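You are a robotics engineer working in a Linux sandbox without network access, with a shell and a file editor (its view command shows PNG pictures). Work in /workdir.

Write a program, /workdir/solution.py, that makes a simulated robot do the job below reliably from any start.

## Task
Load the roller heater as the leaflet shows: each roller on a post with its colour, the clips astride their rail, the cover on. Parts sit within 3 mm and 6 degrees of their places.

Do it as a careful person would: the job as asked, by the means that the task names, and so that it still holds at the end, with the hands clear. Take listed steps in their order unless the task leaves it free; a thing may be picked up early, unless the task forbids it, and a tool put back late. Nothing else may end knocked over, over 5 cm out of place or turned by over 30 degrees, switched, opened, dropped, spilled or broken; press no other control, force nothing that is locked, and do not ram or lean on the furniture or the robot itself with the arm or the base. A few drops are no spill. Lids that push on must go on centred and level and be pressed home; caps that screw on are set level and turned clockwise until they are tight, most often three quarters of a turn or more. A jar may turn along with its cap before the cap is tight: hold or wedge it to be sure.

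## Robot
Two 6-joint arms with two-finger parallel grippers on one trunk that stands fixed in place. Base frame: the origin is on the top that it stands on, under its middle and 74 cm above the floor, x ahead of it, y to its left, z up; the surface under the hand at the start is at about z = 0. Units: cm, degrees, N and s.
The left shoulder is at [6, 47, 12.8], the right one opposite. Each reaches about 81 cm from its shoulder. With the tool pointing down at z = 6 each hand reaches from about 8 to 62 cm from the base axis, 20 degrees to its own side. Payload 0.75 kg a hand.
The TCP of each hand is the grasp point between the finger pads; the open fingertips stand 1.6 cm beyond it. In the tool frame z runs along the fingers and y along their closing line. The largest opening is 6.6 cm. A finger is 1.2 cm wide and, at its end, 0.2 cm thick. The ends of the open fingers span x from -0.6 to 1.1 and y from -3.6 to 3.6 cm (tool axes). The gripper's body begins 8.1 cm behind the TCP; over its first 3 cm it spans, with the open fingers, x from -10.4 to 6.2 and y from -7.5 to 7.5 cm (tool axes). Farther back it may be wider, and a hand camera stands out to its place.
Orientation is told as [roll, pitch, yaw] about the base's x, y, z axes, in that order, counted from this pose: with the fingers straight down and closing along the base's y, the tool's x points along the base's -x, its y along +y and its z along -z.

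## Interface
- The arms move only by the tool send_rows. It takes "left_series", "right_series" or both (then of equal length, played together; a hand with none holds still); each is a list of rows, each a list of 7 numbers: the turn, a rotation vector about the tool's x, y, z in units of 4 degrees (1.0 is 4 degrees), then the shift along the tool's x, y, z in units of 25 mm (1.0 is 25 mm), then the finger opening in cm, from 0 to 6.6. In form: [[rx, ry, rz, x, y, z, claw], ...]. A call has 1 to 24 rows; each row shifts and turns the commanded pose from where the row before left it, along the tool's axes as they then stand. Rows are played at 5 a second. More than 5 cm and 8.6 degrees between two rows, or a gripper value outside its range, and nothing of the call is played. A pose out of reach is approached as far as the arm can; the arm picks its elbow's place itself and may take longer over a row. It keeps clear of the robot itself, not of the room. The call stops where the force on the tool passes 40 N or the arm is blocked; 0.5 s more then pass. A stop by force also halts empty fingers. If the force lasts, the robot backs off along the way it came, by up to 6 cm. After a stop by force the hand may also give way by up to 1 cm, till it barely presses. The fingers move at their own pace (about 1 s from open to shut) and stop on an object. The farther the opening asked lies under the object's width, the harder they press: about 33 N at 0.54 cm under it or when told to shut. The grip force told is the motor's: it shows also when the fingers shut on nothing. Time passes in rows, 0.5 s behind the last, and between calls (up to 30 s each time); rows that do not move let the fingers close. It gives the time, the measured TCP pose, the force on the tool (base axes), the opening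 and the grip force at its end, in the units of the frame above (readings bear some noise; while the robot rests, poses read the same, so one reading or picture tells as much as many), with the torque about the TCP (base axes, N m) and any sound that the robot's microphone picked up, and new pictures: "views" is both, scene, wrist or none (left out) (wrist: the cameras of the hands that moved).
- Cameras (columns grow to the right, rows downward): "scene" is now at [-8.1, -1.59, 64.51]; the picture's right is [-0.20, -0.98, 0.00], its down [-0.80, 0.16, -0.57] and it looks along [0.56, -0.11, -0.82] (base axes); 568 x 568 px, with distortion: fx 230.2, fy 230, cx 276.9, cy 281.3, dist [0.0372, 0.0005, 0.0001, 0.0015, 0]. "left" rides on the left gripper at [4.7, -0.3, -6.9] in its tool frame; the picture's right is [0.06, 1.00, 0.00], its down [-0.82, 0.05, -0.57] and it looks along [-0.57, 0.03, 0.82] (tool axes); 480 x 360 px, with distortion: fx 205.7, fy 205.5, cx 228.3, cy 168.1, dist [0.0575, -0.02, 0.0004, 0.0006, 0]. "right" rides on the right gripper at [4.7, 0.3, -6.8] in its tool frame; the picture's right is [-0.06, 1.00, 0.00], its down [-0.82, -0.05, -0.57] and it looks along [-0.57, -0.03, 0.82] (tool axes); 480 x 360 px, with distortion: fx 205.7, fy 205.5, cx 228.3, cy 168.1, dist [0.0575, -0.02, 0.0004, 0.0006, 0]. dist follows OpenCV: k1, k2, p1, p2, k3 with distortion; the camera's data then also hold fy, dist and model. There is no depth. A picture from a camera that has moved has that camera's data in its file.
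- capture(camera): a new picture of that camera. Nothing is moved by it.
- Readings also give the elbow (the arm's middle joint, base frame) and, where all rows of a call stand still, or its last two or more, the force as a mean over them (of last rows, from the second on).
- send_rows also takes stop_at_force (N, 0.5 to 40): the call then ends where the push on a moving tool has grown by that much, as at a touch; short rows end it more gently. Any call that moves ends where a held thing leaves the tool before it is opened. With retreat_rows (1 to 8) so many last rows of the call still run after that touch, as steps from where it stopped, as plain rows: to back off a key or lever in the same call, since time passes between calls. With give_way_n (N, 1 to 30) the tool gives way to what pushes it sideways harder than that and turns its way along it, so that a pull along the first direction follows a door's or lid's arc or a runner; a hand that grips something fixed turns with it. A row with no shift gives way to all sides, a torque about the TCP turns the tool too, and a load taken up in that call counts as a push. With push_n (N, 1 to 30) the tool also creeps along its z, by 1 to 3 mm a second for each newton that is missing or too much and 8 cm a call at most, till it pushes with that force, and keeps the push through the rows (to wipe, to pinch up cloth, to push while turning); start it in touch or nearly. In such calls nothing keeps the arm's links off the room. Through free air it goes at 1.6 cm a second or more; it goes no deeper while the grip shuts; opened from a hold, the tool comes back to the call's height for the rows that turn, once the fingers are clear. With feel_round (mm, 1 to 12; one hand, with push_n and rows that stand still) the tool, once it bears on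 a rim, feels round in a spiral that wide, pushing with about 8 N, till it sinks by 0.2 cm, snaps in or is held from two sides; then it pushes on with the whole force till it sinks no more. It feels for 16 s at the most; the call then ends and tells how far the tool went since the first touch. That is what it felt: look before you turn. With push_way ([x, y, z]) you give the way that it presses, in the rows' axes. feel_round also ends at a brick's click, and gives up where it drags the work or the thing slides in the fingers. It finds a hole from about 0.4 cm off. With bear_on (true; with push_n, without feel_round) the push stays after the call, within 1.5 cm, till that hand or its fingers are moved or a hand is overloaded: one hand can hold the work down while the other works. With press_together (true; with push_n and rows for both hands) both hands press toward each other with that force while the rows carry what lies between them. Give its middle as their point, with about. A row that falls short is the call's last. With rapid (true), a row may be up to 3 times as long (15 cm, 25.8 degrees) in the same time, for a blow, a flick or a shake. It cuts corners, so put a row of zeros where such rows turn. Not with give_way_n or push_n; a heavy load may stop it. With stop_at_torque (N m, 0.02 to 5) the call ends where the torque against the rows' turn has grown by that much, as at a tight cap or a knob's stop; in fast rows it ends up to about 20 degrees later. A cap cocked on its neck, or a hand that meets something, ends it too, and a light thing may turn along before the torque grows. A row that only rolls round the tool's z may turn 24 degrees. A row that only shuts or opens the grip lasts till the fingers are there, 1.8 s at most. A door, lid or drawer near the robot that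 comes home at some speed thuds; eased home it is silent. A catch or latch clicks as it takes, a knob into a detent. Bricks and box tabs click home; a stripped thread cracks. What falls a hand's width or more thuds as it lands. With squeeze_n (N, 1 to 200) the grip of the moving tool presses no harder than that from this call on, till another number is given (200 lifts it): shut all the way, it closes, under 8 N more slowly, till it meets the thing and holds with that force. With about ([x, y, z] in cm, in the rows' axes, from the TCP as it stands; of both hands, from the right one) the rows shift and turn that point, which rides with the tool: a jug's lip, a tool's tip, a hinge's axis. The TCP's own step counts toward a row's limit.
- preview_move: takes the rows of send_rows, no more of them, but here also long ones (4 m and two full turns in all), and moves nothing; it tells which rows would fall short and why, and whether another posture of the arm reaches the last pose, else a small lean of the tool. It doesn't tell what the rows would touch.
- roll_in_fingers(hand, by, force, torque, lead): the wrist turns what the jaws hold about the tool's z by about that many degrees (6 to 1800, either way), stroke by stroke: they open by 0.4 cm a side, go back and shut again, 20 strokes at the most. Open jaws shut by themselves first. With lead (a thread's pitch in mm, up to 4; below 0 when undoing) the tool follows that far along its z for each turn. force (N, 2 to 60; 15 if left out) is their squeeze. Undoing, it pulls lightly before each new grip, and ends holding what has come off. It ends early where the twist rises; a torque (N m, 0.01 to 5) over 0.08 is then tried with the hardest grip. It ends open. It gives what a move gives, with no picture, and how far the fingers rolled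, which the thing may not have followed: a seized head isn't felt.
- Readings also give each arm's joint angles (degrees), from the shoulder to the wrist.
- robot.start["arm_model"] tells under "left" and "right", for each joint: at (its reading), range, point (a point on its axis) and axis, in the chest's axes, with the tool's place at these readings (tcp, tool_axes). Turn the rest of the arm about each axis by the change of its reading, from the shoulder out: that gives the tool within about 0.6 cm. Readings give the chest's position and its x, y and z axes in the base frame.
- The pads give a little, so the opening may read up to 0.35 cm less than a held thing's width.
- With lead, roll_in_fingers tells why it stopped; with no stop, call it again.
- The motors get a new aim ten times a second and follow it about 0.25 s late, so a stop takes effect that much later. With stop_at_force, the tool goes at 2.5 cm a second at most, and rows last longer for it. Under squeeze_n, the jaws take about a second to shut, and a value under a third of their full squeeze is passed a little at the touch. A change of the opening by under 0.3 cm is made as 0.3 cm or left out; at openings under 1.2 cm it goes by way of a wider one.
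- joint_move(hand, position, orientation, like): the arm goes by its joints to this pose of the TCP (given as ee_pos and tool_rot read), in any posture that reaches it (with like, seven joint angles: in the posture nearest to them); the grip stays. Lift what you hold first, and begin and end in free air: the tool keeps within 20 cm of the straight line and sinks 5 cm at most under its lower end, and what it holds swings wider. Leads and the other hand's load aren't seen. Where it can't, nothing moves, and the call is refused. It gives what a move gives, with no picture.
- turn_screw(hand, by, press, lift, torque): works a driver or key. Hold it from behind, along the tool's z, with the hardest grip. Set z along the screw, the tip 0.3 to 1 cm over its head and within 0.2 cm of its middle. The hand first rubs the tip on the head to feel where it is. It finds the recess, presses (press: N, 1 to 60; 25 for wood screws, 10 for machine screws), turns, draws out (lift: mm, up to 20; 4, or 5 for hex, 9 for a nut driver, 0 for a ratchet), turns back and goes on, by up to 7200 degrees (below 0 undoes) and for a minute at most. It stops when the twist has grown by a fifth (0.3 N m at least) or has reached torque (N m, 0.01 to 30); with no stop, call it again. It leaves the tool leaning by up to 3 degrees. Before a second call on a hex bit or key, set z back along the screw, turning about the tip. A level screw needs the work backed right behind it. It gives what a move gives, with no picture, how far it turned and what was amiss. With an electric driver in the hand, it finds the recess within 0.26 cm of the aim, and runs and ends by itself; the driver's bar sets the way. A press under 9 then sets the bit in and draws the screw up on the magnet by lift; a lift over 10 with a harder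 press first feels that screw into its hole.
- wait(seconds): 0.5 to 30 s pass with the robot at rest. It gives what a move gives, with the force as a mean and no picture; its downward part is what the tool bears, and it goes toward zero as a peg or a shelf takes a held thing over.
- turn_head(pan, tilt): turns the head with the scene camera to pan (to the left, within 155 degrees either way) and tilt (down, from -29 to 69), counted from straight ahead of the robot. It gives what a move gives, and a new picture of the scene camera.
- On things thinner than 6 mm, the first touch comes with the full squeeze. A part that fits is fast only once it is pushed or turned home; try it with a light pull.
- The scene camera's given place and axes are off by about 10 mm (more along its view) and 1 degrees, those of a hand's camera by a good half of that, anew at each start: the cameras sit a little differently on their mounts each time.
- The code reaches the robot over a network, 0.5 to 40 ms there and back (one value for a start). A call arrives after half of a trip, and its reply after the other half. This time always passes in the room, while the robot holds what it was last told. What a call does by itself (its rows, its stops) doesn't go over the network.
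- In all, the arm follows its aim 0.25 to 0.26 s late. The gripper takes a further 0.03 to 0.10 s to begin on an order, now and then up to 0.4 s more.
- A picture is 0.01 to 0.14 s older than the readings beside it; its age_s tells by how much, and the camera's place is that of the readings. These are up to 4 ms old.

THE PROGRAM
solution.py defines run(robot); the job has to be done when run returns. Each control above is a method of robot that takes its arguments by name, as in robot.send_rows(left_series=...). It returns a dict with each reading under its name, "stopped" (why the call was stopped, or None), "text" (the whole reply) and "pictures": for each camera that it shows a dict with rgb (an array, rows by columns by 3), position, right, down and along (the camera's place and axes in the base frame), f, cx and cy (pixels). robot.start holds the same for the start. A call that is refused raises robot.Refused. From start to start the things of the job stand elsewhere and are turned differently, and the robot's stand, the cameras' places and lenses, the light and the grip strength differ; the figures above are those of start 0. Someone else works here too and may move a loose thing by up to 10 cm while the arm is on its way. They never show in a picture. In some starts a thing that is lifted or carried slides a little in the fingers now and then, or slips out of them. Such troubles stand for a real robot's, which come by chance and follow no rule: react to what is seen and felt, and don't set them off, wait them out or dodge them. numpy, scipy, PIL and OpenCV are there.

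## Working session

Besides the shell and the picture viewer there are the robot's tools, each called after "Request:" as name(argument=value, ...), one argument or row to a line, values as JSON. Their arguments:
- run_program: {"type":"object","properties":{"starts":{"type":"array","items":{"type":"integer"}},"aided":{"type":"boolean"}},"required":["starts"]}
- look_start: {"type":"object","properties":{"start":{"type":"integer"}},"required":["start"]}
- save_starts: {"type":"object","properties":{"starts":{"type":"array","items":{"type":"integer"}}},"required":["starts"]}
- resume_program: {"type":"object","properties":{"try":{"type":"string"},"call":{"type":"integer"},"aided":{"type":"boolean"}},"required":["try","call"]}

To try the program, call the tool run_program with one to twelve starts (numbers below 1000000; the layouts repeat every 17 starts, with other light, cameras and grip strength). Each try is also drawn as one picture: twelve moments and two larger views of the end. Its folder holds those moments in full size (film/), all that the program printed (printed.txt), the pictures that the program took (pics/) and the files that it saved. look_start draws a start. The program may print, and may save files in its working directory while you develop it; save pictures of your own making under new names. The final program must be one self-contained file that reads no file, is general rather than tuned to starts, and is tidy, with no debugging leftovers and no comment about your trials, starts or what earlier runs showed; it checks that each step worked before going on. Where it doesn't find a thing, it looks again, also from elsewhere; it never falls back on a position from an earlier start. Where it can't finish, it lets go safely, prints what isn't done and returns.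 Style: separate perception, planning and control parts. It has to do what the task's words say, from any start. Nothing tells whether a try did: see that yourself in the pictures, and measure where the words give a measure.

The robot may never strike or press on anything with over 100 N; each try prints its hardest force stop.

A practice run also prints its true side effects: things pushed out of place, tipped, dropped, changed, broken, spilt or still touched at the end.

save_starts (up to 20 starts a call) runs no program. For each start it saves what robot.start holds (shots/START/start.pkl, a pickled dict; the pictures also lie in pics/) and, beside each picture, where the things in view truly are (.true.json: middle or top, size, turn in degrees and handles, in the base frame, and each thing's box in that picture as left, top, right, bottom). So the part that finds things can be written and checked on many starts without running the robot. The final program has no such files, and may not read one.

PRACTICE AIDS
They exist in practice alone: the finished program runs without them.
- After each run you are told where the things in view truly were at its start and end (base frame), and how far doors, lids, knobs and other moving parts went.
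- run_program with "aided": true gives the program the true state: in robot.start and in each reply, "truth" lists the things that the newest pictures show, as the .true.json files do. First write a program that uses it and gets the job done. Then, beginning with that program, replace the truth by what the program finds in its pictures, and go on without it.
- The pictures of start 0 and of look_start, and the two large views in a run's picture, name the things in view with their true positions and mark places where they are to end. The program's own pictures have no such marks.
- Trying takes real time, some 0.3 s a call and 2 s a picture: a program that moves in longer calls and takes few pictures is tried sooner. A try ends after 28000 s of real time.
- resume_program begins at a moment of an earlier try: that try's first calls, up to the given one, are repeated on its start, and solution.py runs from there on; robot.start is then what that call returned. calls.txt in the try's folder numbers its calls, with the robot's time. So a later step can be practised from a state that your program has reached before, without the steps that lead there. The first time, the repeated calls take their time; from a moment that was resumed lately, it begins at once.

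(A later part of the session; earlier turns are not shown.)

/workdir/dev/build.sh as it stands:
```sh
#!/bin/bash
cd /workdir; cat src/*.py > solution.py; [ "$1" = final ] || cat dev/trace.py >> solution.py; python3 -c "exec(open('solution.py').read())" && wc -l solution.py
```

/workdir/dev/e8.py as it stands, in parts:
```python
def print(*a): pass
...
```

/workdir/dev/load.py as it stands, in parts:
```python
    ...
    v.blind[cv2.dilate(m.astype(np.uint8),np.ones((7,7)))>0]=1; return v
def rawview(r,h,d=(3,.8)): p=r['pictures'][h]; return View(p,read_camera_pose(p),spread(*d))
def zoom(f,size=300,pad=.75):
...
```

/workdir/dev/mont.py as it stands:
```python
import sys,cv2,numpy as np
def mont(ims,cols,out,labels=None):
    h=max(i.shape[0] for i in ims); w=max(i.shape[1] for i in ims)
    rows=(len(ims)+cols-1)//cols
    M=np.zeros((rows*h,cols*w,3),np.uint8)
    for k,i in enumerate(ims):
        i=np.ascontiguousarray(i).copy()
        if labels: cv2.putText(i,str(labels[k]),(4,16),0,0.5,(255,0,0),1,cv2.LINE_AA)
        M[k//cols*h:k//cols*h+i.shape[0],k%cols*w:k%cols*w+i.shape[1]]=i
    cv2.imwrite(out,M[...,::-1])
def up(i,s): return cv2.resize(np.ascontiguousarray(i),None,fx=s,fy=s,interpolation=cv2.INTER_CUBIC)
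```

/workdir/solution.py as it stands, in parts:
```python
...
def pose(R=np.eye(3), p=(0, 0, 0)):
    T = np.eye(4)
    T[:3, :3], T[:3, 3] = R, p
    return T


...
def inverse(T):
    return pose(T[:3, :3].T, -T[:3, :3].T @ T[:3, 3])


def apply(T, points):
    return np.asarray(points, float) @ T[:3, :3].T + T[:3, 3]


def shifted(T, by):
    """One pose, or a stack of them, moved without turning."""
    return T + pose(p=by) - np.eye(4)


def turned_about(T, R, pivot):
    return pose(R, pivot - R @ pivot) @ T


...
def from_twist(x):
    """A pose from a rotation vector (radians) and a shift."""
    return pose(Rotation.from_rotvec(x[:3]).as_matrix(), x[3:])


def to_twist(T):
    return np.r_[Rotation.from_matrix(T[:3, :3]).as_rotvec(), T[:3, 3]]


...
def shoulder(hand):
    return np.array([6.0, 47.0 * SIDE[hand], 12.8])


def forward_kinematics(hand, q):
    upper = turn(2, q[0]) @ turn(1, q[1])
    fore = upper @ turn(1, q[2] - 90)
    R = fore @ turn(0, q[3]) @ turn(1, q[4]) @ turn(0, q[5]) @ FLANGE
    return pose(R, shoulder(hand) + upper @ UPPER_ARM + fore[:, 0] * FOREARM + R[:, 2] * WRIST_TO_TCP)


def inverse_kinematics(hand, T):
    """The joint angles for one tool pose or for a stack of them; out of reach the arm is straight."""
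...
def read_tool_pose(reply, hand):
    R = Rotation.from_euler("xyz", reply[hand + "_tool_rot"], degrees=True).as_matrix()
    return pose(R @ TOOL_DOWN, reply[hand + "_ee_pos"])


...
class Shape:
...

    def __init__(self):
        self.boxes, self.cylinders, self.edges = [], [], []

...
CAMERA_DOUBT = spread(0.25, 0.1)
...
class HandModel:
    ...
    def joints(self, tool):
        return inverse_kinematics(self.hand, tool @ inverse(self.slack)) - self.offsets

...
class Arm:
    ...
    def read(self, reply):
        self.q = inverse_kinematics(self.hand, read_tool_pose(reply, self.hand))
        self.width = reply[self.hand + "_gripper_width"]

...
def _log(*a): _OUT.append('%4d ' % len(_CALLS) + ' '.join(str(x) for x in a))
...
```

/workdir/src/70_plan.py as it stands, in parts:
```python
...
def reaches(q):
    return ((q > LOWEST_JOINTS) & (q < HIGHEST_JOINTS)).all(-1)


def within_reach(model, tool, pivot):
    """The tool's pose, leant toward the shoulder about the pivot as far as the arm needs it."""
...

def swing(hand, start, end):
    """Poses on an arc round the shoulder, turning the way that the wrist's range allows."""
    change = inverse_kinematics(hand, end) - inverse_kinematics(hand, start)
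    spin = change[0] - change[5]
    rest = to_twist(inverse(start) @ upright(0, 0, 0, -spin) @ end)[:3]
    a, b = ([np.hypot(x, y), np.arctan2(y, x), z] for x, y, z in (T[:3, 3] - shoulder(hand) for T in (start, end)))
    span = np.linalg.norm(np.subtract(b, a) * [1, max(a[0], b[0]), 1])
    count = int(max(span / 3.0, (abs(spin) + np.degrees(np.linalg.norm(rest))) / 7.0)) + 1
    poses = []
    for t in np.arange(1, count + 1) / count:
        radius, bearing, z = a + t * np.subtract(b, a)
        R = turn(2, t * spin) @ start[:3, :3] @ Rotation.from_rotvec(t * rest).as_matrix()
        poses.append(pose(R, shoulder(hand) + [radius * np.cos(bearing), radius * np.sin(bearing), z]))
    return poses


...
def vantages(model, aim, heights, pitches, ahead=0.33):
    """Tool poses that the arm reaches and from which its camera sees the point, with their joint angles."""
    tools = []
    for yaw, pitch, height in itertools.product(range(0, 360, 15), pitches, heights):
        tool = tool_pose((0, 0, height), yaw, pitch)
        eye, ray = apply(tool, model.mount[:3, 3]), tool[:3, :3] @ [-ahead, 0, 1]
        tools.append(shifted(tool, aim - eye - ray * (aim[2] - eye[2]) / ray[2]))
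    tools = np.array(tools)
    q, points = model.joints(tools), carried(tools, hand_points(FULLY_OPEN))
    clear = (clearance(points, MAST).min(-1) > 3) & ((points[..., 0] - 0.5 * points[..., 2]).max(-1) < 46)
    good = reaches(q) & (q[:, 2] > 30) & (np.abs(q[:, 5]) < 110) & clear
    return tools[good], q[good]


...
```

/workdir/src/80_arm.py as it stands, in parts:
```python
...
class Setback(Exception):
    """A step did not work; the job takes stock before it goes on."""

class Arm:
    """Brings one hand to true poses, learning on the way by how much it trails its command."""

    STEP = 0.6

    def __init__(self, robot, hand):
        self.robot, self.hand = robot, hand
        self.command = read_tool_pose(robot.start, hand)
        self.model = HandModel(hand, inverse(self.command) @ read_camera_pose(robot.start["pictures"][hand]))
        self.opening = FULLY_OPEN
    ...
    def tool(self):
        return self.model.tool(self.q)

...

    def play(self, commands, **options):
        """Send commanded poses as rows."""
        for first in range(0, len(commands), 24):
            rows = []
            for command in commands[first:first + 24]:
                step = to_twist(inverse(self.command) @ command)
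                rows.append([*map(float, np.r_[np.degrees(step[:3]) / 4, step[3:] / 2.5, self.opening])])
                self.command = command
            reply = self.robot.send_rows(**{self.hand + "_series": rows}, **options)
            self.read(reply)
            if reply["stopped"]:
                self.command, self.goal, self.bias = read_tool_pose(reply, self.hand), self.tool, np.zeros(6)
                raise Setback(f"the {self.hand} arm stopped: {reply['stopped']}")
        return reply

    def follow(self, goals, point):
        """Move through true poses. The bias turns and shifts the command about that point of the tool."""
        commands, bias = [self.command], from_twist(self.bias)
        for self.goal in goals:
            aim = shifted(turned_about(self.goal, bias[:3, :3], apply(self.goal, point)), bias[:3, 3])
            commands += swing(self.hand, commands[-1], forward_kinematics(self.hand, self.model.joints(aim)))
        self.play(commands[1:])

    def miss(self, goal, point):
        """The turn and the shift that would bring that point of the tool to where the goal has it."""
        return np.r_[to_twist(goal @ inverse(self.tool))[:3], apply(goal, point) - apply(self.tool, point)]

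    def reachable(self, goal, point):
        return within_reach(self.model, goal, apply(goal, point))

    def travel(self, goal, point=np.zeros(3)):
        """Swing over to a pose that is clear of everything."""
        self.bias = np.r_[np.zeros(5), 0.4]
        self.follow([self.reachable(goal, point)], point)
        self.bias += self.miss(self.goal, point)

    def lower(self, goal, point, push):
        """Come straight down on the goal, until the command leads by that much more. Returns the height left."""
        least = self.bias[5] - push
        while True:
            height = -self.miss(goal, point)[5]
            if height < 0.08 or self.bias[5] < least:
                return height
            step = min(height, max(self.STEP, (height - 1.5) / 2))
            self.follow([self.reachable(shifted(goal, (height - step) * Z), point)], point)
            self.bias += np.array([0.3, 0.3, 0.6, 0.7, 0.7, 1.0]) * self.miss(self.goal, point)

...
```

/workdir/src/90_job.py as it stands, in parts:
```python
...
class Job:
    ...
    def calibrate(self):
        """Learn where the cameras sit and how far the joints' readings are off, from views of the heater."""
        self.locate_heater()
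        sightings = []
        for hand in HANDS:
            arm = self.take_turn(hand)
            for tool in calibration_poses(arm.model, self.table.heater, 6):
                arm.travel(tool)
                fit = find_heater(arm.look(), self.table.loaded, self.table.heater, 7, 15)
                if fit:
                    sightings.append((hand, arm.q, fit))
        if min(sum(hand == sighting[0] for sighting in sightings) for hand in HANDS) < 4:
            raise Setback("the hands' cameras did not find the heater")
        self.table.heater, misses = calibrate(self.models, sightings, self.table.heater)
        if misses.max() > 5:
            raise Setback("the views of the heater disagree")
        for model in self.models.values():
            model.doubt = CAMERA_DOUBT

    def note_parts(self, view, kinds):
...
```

```bash
cd /workdir && cut -c1-220 runs/009_start7/trace.txt | head -90
```

```text
   0   LOCATE_HEATER
   0   PARK
   1       go l [24.24 45.03 26.40] miss [0.4 0.0 -0.2] [-0.24 -0.03 -0.40] bias [0.00 0.00 0.40] F [8 -2 5] w 6.6
   1   PARK
   2       go r [24.16 -45.11 26.33] miss [-1.1 0.1 0.1] [-0.16 0.11 -0.33] bias [0.00 0.00 0.40] F [8 1 5] w 6.6
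   3     find heater 514/593 s0.00 at [29.22 1.30 0.70] yaw -82.7 tilt 0.5 d  sd [0.03 0.06 0.08]
   4       go l [28.08 5.18 17.74] miss [0.1 0.2 -0.6] [-0.10 -0.38 -0.74] bias [0.00 0.00 0.40] F [-7 14 -6] w 6.6
   5     find heater 268/294 s0.00 at [27.47 -1.16 0.28] yaw -86.4 tilt 2.3 d [0.3 -2.3 -3.6][2.21 -2.04 0.28] sd [0.01 0.02 0.02]
   6       go l [28.89 -3.79 17.64] miss [-0.4 0.2 0.1] [-0.16 -0.04 -0.64] bias [0.00 0.00 0.40] F [-6 11 -2] w 6.6
   7     find heater 385/420 s0.00 at [27.88 -1.18 -0.07] yaw -85.8 tilt 2.4 d [0.9 -2.2 -3.1][2.29 -1.64 -0.07] sd [0.01 0.01 0.02]
   8       go l [27.07 -4.23 17.20] miss [13.0 -26.4 -24.4] [-8.31 -1.71 -0.20] bias [0.00 0.00 0.40] F [0 -1 0] w 6.6
   9     find heater 389/424 s0.00 at [27.83 -1.32 -0.01] yaw -86.1 tilt 2.0 d [0.4 -2.0 -3.4][2.42 -1.71 -0.01] sd [0.01 0.01 0.01]
  10       go l [15.09 14.98 22.44] miss [12.6 -26.0 -24.7] [-2.11 1.06 0.56] bias [0.00 0.00 0.40] F [3 -8 4] w 6.6
  11     find heater 328/371 s0.00 at [27.39 -1.76 1.09] yaw -86.1 tilt 2.9 d [1.4 -2.6 -3.4][2.80 -2.20 1.09] sd [0.04 0.04 0.04]
  12       go l [24.14 28.44 14.30] miss [14.2 -25.7 -24.0] [5.12 -3.78 8.70] bias [0.00 0.00 0.40] F [1 -1 3] w 6.6
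  13     find heater 247/277 s0.00 at [28.74 -0.06 0.14] yaw -83.8 tilt 3.1 d [3.1 -0.6 -1.0][1.28 -0.64 0.14] sd [0.07 0.02 0.03]
  14       go l [38.22 13.82 6.26] miss [13.4 -26.6 -24.6] [1.13 -7.46 10.74] bias [0.00 0.00 0.40] F [-12 6 1] w 6.6
  15     find heater NONE
  15   PARK
  16       go l [37.08 7.33 1.26] miss [-0.9 -1.2 0.3] [1.79 -1.25 11.94] bias [1.13 -7.46 0.40] F [14 -13 -5] w 6.6
  17       go l [37.32 12.26 10.01] miss [-0.7 -1.2 0.4] [1.55 -6.17 3.19] bias [1.13 -7.46 12.34] F [14 -10 -1] w 6.6
  18       go l [37.10 13.54 12.01] miss [-0.7 -1.2 0.3] [1.77 -7.46 1.19] bias [1.13 -7.46 15.53] F [14 -11 1] w 6.6
  20       go l [12.34 45.56 16.57] miss [14.5 -26.5 -23.4] [11.66 -0.56 9.43] bias [0.00 0.00 0.40] F [8 1 2] w 6.6
  21       go r [27.93 -2.18 17.92] miss [-0.4 0.6 0.4] [0.12 0.43 -0.92] bias [0.00 0.00 0.40] F [-7 -16 -5] w 6.6
  22     find heater 318/356 s0.00 at [27.26 0.52 0.27] yaw -83.9 tilt 1.5 d [-1.0 1.1 -1.2][0.52 -2.05 0.27] sd [0.01 0.02 0.02]
  23       go r [42.09 -11.12 23.80] miss [-0.2 0.2 0.7] [0.09 0.19 -0.80] bias [0.00 0.00 0.40] F [-18 -12 -9] w 6.6
  24     find heater 415/477 s0.00 at [27.58 0.96 0.74] yaw -84.1 tilt 1.8 d [0.5 1.7 -1.4][0.12 -1.67 0.74] sd [0.03 0.03 0.03]
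  25       go r [30.47 -21.58 23.34] miss [-0.4 -0.4 0.1] [-0.10 0.11 -0.34] bias [0.00 0.00 0.40] F [10 6 4] w 6.6
  26     find heater 408/432 s0.00 at [27.85 0.97 0.85] yaw -84.6 tilt 1.2 d [0.4 1.2 -1.9][0.15 -1.40 0.85] sd [0.04 0.02 0.03]
  27       go r [25.16 -13.32 18.41] miss [-1.3 0.6 -0.0] [-0.21 0.13 -1.41] bias [0.00 0.00 0.40] F [2 0 6] w 6.6
  28     find heater 349/376 s0.00 at [27.51 0.48 0.42] yaw -84.4 tilt 1.0 d [-0.4 0.8 -1.7][0.59 -1.80 0.42] sd [0.02 0.02 0.02]
  29       go r [14.78 -13.26 23.17] miss [0.3 0.7 -0.2] [-0.09 0.25 -0.17] bias [0.00 0.00 0.40] F [1 -5 -6] w 6.6
  30     find heater 455/507 s0.00 at [26.92 0.19 -0.23] yaw -83.9 tilt 1.4 d [-1.4 0.1 -1.2][0.81 -2.42 -0.23] sd [0.02 0.03 0.03]
  31       go r [20.22 1.19 17.85] miss [-0.0 0.7 -0.4] [0.11 0.05 -0.85] bias [0.00 0.00 0.40] F [-2 -20 -6] w 6.6
  32     find heater 326/380 s0.00 at [27.18 0.30 -0.19] yaw -83.5 tilt 1.7 d [-1.6 0.6 -0.8][0.73 -2.15 -0.19] sd [0.01 0.02 0.02]
  32 CALIB [1.3 1.1 1.4 1.6 1.2 1.3 1.1 1.3 0.3 1.2 0.9] ['[0.2 0.4 -0.5 0.3 2.3 -2.0]', '[0.6 0.3 -0.1 -1.4 0.5 0.7]']
  32   SURVEY
  32   PARK
  33       go r [24.14 -45.15 26.24] miss [-0.9 0.0 0.2] [-0.14 0.15 -0.24] bias [0.00 0.00 0.40] F [8 1 5] w 6.6
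  34       go l [23.55 28.18 17.97] miss [13.6 -26.8 -24.2] [3.44 -4.22 8.03] bias [0.00 0.00 0.40] F [-6 4 -2] w 6.6
  35     standing large purple roller 74/75 s0.89 at [25.95 36.68 0.14] yaw 0.0 tilt 0.4 d  sd [0.03 0.03 0.09]
  35     standing large purple roller 91/111 s0.91 at [34.88 26.96 0.13] yaw -0.0 tilt 0.1 d  sd [0.07 0.03 0.12]
  35     standing large purple roller 109/112 s0.92 at [48.16 21.42 0.17] yaw -0.0 tilt 0.2 d  sd [0.11 0.05 0.09]
  35     standing large purple roller 30/33 s0.71 at [28.34 29.44 0.36] yaw 0.0 tilt 0.1 d  sd [0.09 0.06 0.23]
  35     standing medium pink roller 87/91 s0.96 at [47.23 29.12 0.44] yaw -0.0 tilt 0.1 d  sd [0.13 0.02 0.12]
  35     standing medium pink roller 110/116 s0.91 at [26.00 20.79 0.19] yaw -0.0 tilt 0.1 d  sd [0.03 0.06 0.13]
  35     standing small green roller 104/115 s0.93 at [35.13 20.20 -0.06] yaw 0.0 tilt 0.2 d  sd [0.09 0.08 0.14]
  36       go l [13.96 45.02 16.25] miss [14.2 -26.6 -23.9] [11.45 -1.09 9.75] bias [0.00 0.00 0.40] F [8 1 2] w 6.6
  37     standing medium pink roller 108/113 s0.94 at [35.76 36.99 0.28] yaw 0.0 tilt 0.1 d  sd [0.11 0.05 0.09]
  38       go l [32.61 37.28 10.65] miss [13.9 -26.9 -23.9] [8.45 -8.23 15.35] bias [0.00 0.00 0.40] F [-10 3 -0] w 6.6
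  39     standing small green roller 106/113 s0.92 at [41.35 35.32 0.09] yaw 0.0 tilt 0.2 d  sd [0.05 0.03 0.07]
  39     standing small green roller 82/84 s0.92 at [47.04 37.77 0.27] yaw 0.0 tilt 0.3 d  sd [0.09 0.02 0.09]
  39     standing cover 60/103 s0.73 at [28.78 20.91 0.61] yaw 5.3 tilt 0.3 d  sd [0.05 0.09 0.05]
  39   PARK
  40 STOPPED stopped in row 5 (left hand): the force on the tool passed its limit at 50 N (the readings are from after the stop); the commanded pose is now the measured one
  40 SETBACK the left arm stopped: stopped in row 5 (left hand): the force on the tool passed its limit at 50 N (the readings are from after the stop); the commanded pose is now the measured one
  40 Traceback (most recent call last):
  File "solution.py", line 1405, in run
    try: _run(p)
         ~~~~^^^
  File "solution.py", line 1336, in run
    Job(robot).run()
    ~~~~~~~~~~~~~~^^
  File "solution.py", line 1329, in run
    self.survey()
    ~~~~~~~~~~~^^
  File "solution.py", line 1367, in g
    out = f(*a, **k)
  File "solution.py", line 1218, in survey
    arm = self.take_turn(hand)
  File "solution.py", line 1164, in take_turn
    self.park(other)
    ~~~~~~~~~^^^^^^^
  File "solution.py", line 1367, in g
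    out = f(*a, **k)
  File "solution.py", line 1157, in park
    arm.rise(CARRY, FINGERTIP)
    ~~~~~~~~^^^^^^^^^^^^^^^^^^
  File "solution.py", line 1113, in rise
    self.follow([self.reachable(shifted(start, rise * Z), point) for rise in heights], point)
    ~~~~~~~~~~~^^^^^^^^^^^^^^^^^^^^^^^^^^^^^^^^^^^^^^^^^^^^^^^^^^^^^^^^^^^^^^^^^^^^^^^^^^^^^^
  File "solution.py", line 1367, in g
    out = f(*a, **k)
  File "solution.py", line 1079, in follow
    self.play(commands[1:])
    ~~~~~~~~~^^^^^^^^^^^^^^
  File "solution.py", line 1070, in play
    raise Setback(f"the {self.hand} arm stopped: {reply['stopped']}")
<run_path>.Setback: the left arm stopped: stopped in row 5 (left hand): the force on the tool passed its limit at 50 N (the readings are from after the stop); the commanded pose is now the measured one
```

View /workdir/runs/009_start7/film.png

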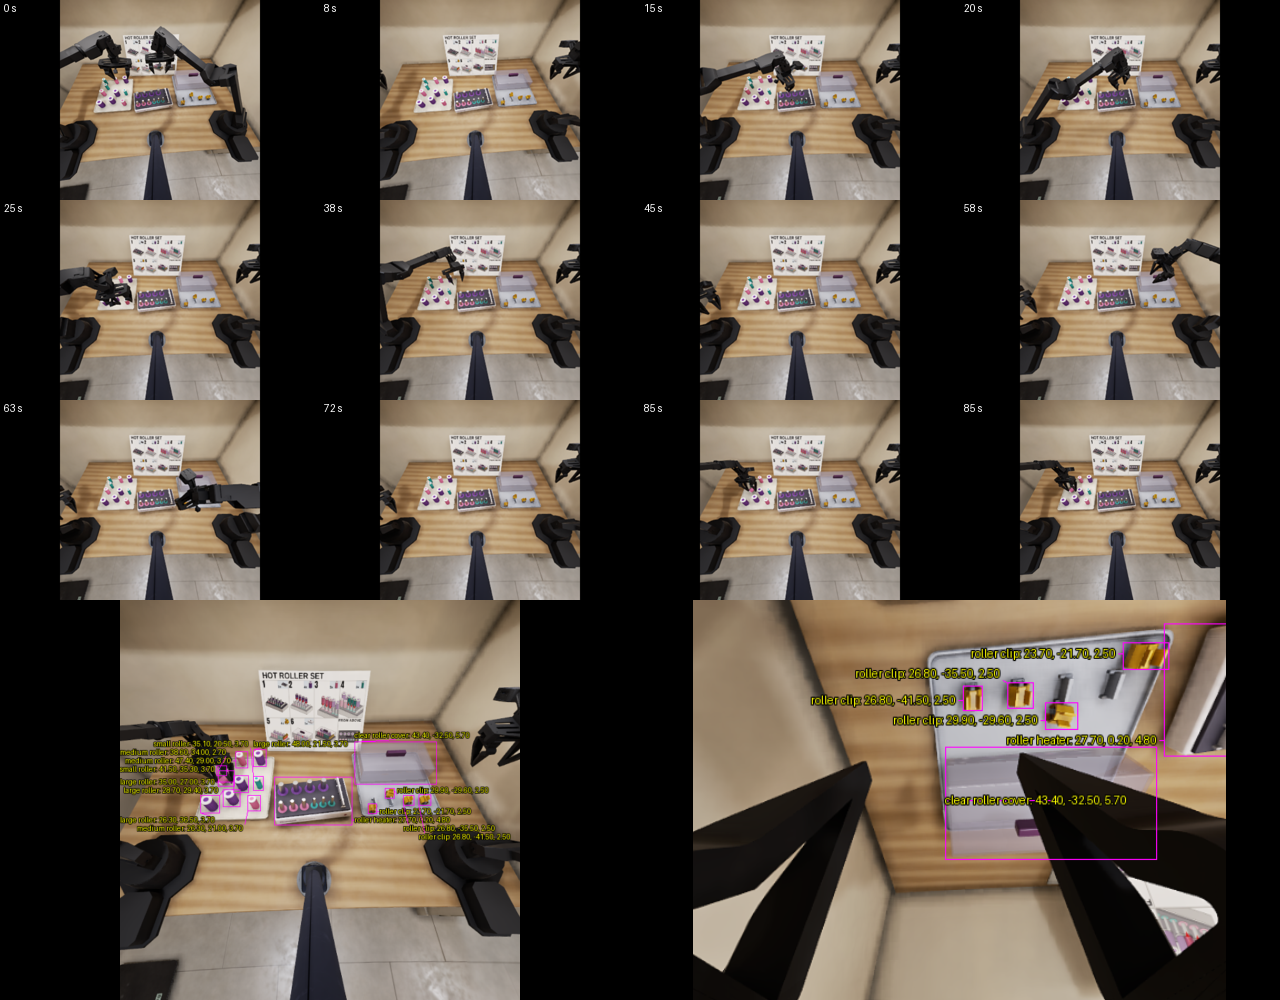

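```bash
cd /workdir && cat > dev/replay.py <<'E'
"""replay a run offline: R=Replay(run); R.go() runs the current sources against the logged replies"""
import pickle,glob,numpy as np,cv2,os
class End(BaseException): pass
def calls(run):
    start,C=pickle.load(open(f'/workdir/runs/{run}/calls.pkl','rb')); return start,C
def withpics(run,k,rep):
    rep=dict(rep); rep['pictures']={c:{**p,'rgb':np.ascontiguousarray(cv2.imread(f'/workdir/runs/{run}/pics/{k:03d}_{c}.png')[...,::-1])} for c,p in rep['pictures'].items()}; return rep
class Fake:
    class Refused(Exception): pass
    def __init__(s,run,upto=None):
        s.run=run; st,s.C=calls(run); s.start=withpics(run,0,st); s.k=0; s.upto=upto or len(s.C)
    def __getattr__(s,name):
        def call(**kw):
            if s.k>=s.upto: raise End
            n,k,rep=s.C[s.k]; s.k+=1
            if n!=name: print('diverged at',s.k); raise End
            if isinstance(rep,str): raise s.Refused(rep)
            return withpics(s.run,s.k,rep)
        return call
def replay(run,upto=None,patch=None):
    """runs the run's own solution.py; returns its globals (with _FITS and JOB)"""
    G={'_KEEP':True}; exec(compile(open(f'/workdir/runs/{run}/solution.py').read(),'sol','exec'),G)
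    G['_wrap'](G['Job'],'__init__',lambda o,s,*a: G.__setitem__('JOB',s))
    G['_VIEWS']={}
    G['_wrap'](G['Arm'],'look',lambda o,s: G['_VIEWS'].__setitem__(len(G['_CALLS']),(o,s.tool,s.width,s.hand)))
    if patch: patch(G)
    try: G['run'](Fake(run,upto))
    except End: pass
    return G
E
python3 - <<'E'
import sys; sys.path.insert(0,'dev')
from load import *; from replay import *
s,C=calls('009_start7')
for k in (5,7):
    n,kw,r=C[k]; print(len(kw['left_series'])); print(r['text'][:1500])
E
```

```text
18
time_s: 19.7
left_ee_pos: [28.89, -3.79, 17.64]
left_tool_rot: [0.1, 7.6, 44.9]
left_wrist_force: [-5.8, 10.8, -2.0]
left_ft_torque: [0.28, 0.05, -0.01]
left_gripper_width: 6.6
left_grasp_force: 0.1
left_joint angles: [63.1, 47.8, 0.0, 25.0, 7.5, 104.9, 110.0]
left_elbow: [17.79, 23.61, 28.51]
right_ee_pos: [23.95, -45.16, 26.23]
right_tool_rot: [1.1, 0.1, -0.2]
right_wrist_force: [5.0, 0.9, 2.8]
right_ft_torque: [-0.07, -0.06, -0.05]
right_gripper_width: 6.6
right_grasp_force: 0.2
right_joint angles: [4.7, -33.3, 0.0, 113.6, 1.1, 99.8, 5.0]
right_elbow: [-5.52, -47.9, 41.1]
left joints allow a turn about the tool's z of: [280.0, -60.0]
chest position: [0.01, -0.03, 12.8]
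chest axes: [[1.0, 0.0, 0.0], [0.0, 1.0, 0.0], [0.0, 0.0, 1.0]]
head pan, tilt: [-0.1, 58.0]
11
time_s: 21.9
left_ee_pos: [27.07, -4.23, 17.2]
left_tool_rot: [0.6, 1.2, 39.8]
left_wrist_force: [0.1, -1.4, 0.5]
left_ft_torque: [0.24, 0.21, 0.0]
left_gripper_width: 6.6
left_grasp_force: 0.2
left_joint angles: [67.2, 54.8, 0.0, 11.8, 1.5, 113.7, 107.5]
left_elbow: [16.8, 21.21, 25.21]
left hand out of reach, approached as far as the arm can: row 3 (row 3: the arm is stretched; short by 0.9 cm and 4.0 degrees)
right_ee_pos: [23.94, -45.16, 26.22]
right_tool_rot: [1.1, 0.1, -0.2]
right_wrist_force: [4.5, 0.1, 2.3]
right_ft_torque: [-0.04, -0.05, -0.07]
right_gripper_width: 6.6
right_grasp_force: 0.1
right_joint angles: [4.7, -33.4, 0.0, 113.7, 1.1, 99.8, 5.0]
right_elbow: [-5.52, -47.9, 41.1]
left joints allow a turn about the tool's z of: [280.0, -60.0]
chest position: [0.01, -0.03, 12.8]
chest axes: [[1.0, 0.0, 0.0], [0.0, 1.0, 0.0], [0.0, 0.0, 1.0]]
head pan, tilt: [-0.1, 58.0]
```

```bash
cd /workdir && python3 - <<'E'
p='/workdir/src/80_arm.py'; s=open(p).read()
a=s.index('    def play'); b=s.index('    def miss')
s=s[:a]+'''    def play(self, commands, **options):
        """Send commanded poses as rows."""
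        rows = []
        for command in commands:
            rows += rows_between(self.command, command, self.opening)
            self.command = command
        for first in range(0, len(rows), 24):
            reply = self.robot.send_rows(**{self.hand + "_series": rows[first:first + 24]}, **options)
            self.read(reply)
            if reply["stopped"] or "out of reach" in reply["text"]:
                self.resume_from(reply)
        astray = to_twist(inverse(self.command) @ read_tool_pose(reply, self.hand))
        if np.linalg.norm(astray[:3]) > np.radians(10) or np.linalg.norm(astray[3:]) > 5:
            self.resume_from(reply)
        return reply

    def resume_from(self, reply):
        self.command, self.goal, self.bias = read_tool_pose(reply, self.hand), self.tool, np.zeros(6)
        raise Setback(f"the {self.hand} arm stopped short: {reply['stopped'] or 'out of reach'}")

    def follow(self, goals, point):
        """Move through true poses. The bias turns and shifts the command about that point of the tool."""
        commands, bias = [], from_twist(self.bias)
        for goal in goals:
            self.goal = within_reach(self.model, goal, apply(goal, point))
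            aim = shifted(turned_about(self.goal, bias[:3, :3], apply(goal, point)), bias[:3, 3])
            commands.append(forward_kinematics(self.hand, self.model.joints(aim)))
        self.play(commands)

'''+s[b:]
s=s.replace('''    def reachable(self, goal, point):
        return within_reach(self.model, goal, apply(goal, point))

''','')
s=s.replace("self.follow([self.reachable(goal, point)], point)","self.follow(swing(self.model, self.goal, within_reach(self.model, goal, apply(goal, point))), point)")
s=s.replace("self.follow([self.reachable(shifted(goal, (height - step) * Z), point)], point)","self.follow([shifted(goal, (height - step) * Z)], point)")
s=s.replace("self.follow([self.reachable(shifted(start, rise * Z), point) for rise in heights], point)","self.follow([shifted(start, rise * Z) for rise in heights], point)")
s=s.replace('''class Arm:
''','''def rows_between(start, end, opening):
    change = to_twist(inverse(start) @ end)
    count = int(max(np.degrees(np.linalg.norm(change[:3])) / 8.2, np.linalg.norm(change[3:]) / 4.5)) + 1
    poses = [from_twist(change * k / count) for k in range(count + 1)]
    steps = [to_twist(inverse(a) @ b) for a, b in zip(poses, poses[1:])]
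    return [np.r_[np.degrees(step[:3]) / 4, step[3:] / 2.5, opening].tolist() for step in steps]


class Arm:
''')
open(p,'w').write(s)
p='/workdir/src/70_plan.py'; s=open(p).read()
s=s.replace('''def swing(hand, start, end):''','''def swing(model, start, end):''').replace('''    change = inverse_kinematics(hand, end) - inverse_kinematics(hand, start)
''','''    change, centre = model.joints(end) - model.joints(start), shoulder(model.hand)
''').replace("(T[:3, 3] - shoulder(hand) for T in (start, end))","(T[:3, 3] - centre for T in (start, end))").replace("pose(R, shoulder(hand) + [radius","pose(R, centre + [radius")
s=s.replace("good = reaches(q) & (q[:, 2] > 30)","good = reaches(q) & (q[:, 2] > 36)")
open(p,'w').write(s)
p='/workdir/src/90_job.py'; s=open(p).read()
s=s.replace('''        for model in self.models.values():
            model.doubt = CAMERA_DOUBT
''','''        for model in self.models.values():
            model.doubt = CAMERA_DOUBT
''').replace('''        self.table.heater, misses = calibrate(self.models, sightings, self.table.heater)
''','''        self.table.heater, misses = calibrate(self.models, sightings, self.table.heater)
        for arm in self.arms.values():
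            arm.goal = arm.tool
''')
open(p,'w').write(s)
E
dev/build.sh; cat >> solution.py <<'E'
_run2 = run
def run(robot):
    for rows in ([[0,0,0,0,0,0,6.6]], [[0,0,0,5,3,5,6.6],[0,0,0,1,0,0,6.6],[0,0,0,1,0,0,6.6],[0,0,0,1,0,0,6.6],[0,0,0,1,0,0,6.6]]):
        _log(robot.preview_move(right_series=rows))
    _run2(robot)
E
```

```text
1426 solution.py
```

Request:
run_program(
  starts=[7],
  aided=true,
)

```text
start 7: the program ran to its end; ended at 165 s after 129 calls; force stops 0; side effects: none; picture: runs/010_start7/film.png
truly, at the start (base frame, cm): roller heater middle [27.7, 0.2, 4.8], turned -84.0 degrees; large roller middle [48.0, 21.5, 3.7], turned -150.0 degrees; large roller middle [35.0, 27.0, 3.7], turned 174.0 degrees; large roller middle [28.7, 29.4, 3.7], turned -159.0 degrees; large roller middle [26.3, 36.5, 3.7], turned -90.0 degrees; medium roller middle [47.4, 29.0, 3.7], turned -157.0 degrees; medium roller middle [35.8, 37.0, 3.7], turned -90.0 degrees; medium roller middle [26.3, 21.0, 3.7], turned -90.0 degrees; small roller middle [41.5, 35.3, 3.7], turned -111.0 degrees; small roller middle [47.2, 37.6, 3.7], turned -49.0 degrees; small roller middle [35.1, 20.5, 3.7], turned 86.0 degrees; roller clip middle [23.7, -21.7, 2.5], turned 87.0 degrees; roller clip middle [29.9, -29.6, 2.5], turned 167.0 degrees; roller clip middle [26.8, -35.5, 2.5], turned -90.0 degrees; roller clip middle [26.8, -41.5, 2.5], turned -90.0 degrees; clear roller cover middle [43.4, -32.5, 5.7], turned -90.0 degrees
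truly, at the end (base frame, cm): roller heater middle [27.7, 0.2, 4.8], turned -84.0 degrees; large roller middle [48.0, 21.5, 3.7], turned -150.0 degrees; large roller middle [31.2, 35.3, 3.7], turned 175.0 degrees; large roller middle [30.7, 5.7, 8.1], turned -133.0 degrees; large roller middle [30.1, 10.7, 8.1], turned -114.0 degrees; medium roller middle [47.4, 29.0, 3.7], turned -157.0 degrees; medium roller middle [35.8, 37.0, 3.7], turned -90.0 degrees; medium roller middle [26.3, 21.0, 3.7], turned -90.0 degrees; small roller middle [41.5, 35.3, 3.7], turned -111.0 degrees; small roller middle [47.2, 37.6, 3.7], turned -49.0 degrees; small roller middle [35.1, 20.5, 3.7], turned 86.0 degrees; roller clip middle [23.7, -21.7, 2.5], turned 87.0 degrees; roller clip middle [29.9, -29.6, 2.5], turned 167.0 degrees; roller clip middle [26.8, -35.5, 2.5], turned -90.0 degrees; roller clip middle [26.8, -41.5, 2.5], turned -90.0 degrees; clear roller cover middle [43.4, -32.5, 5.7], turned -90.0 degrees
()
    ~~~~~~~~~~~~~~^^
  File "solution.py", line 1343, in run
    self.carry_out(plan_move(self.models, self.table))
    ~~~~~~~~~~~~~~^^^^^^^^^^^^^^^^^^^^^^^^^^^^^^^^^^^^
  File "solution.py", line 1321, in carry_out
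    hold = self.pick(arm, move)
  File "solution.py", line 1380, in g
    out = f(*a, **k)
  File "solution.py", line 1284, in pick
    self.sight_part(arm, part, 0.6, 0)
    ~~~~~~~~~~~~~~~^^^^^^^^^^^^^^^^^^^
  File "solution.py", line 1243, in sight_part
    raise Setback(f"a {part.kind.name} is not where it was")
<run_path>.Setback: a large purple roller is not where it was

calls 127 | 127 SETBACK a large purple roller is not where it was
```

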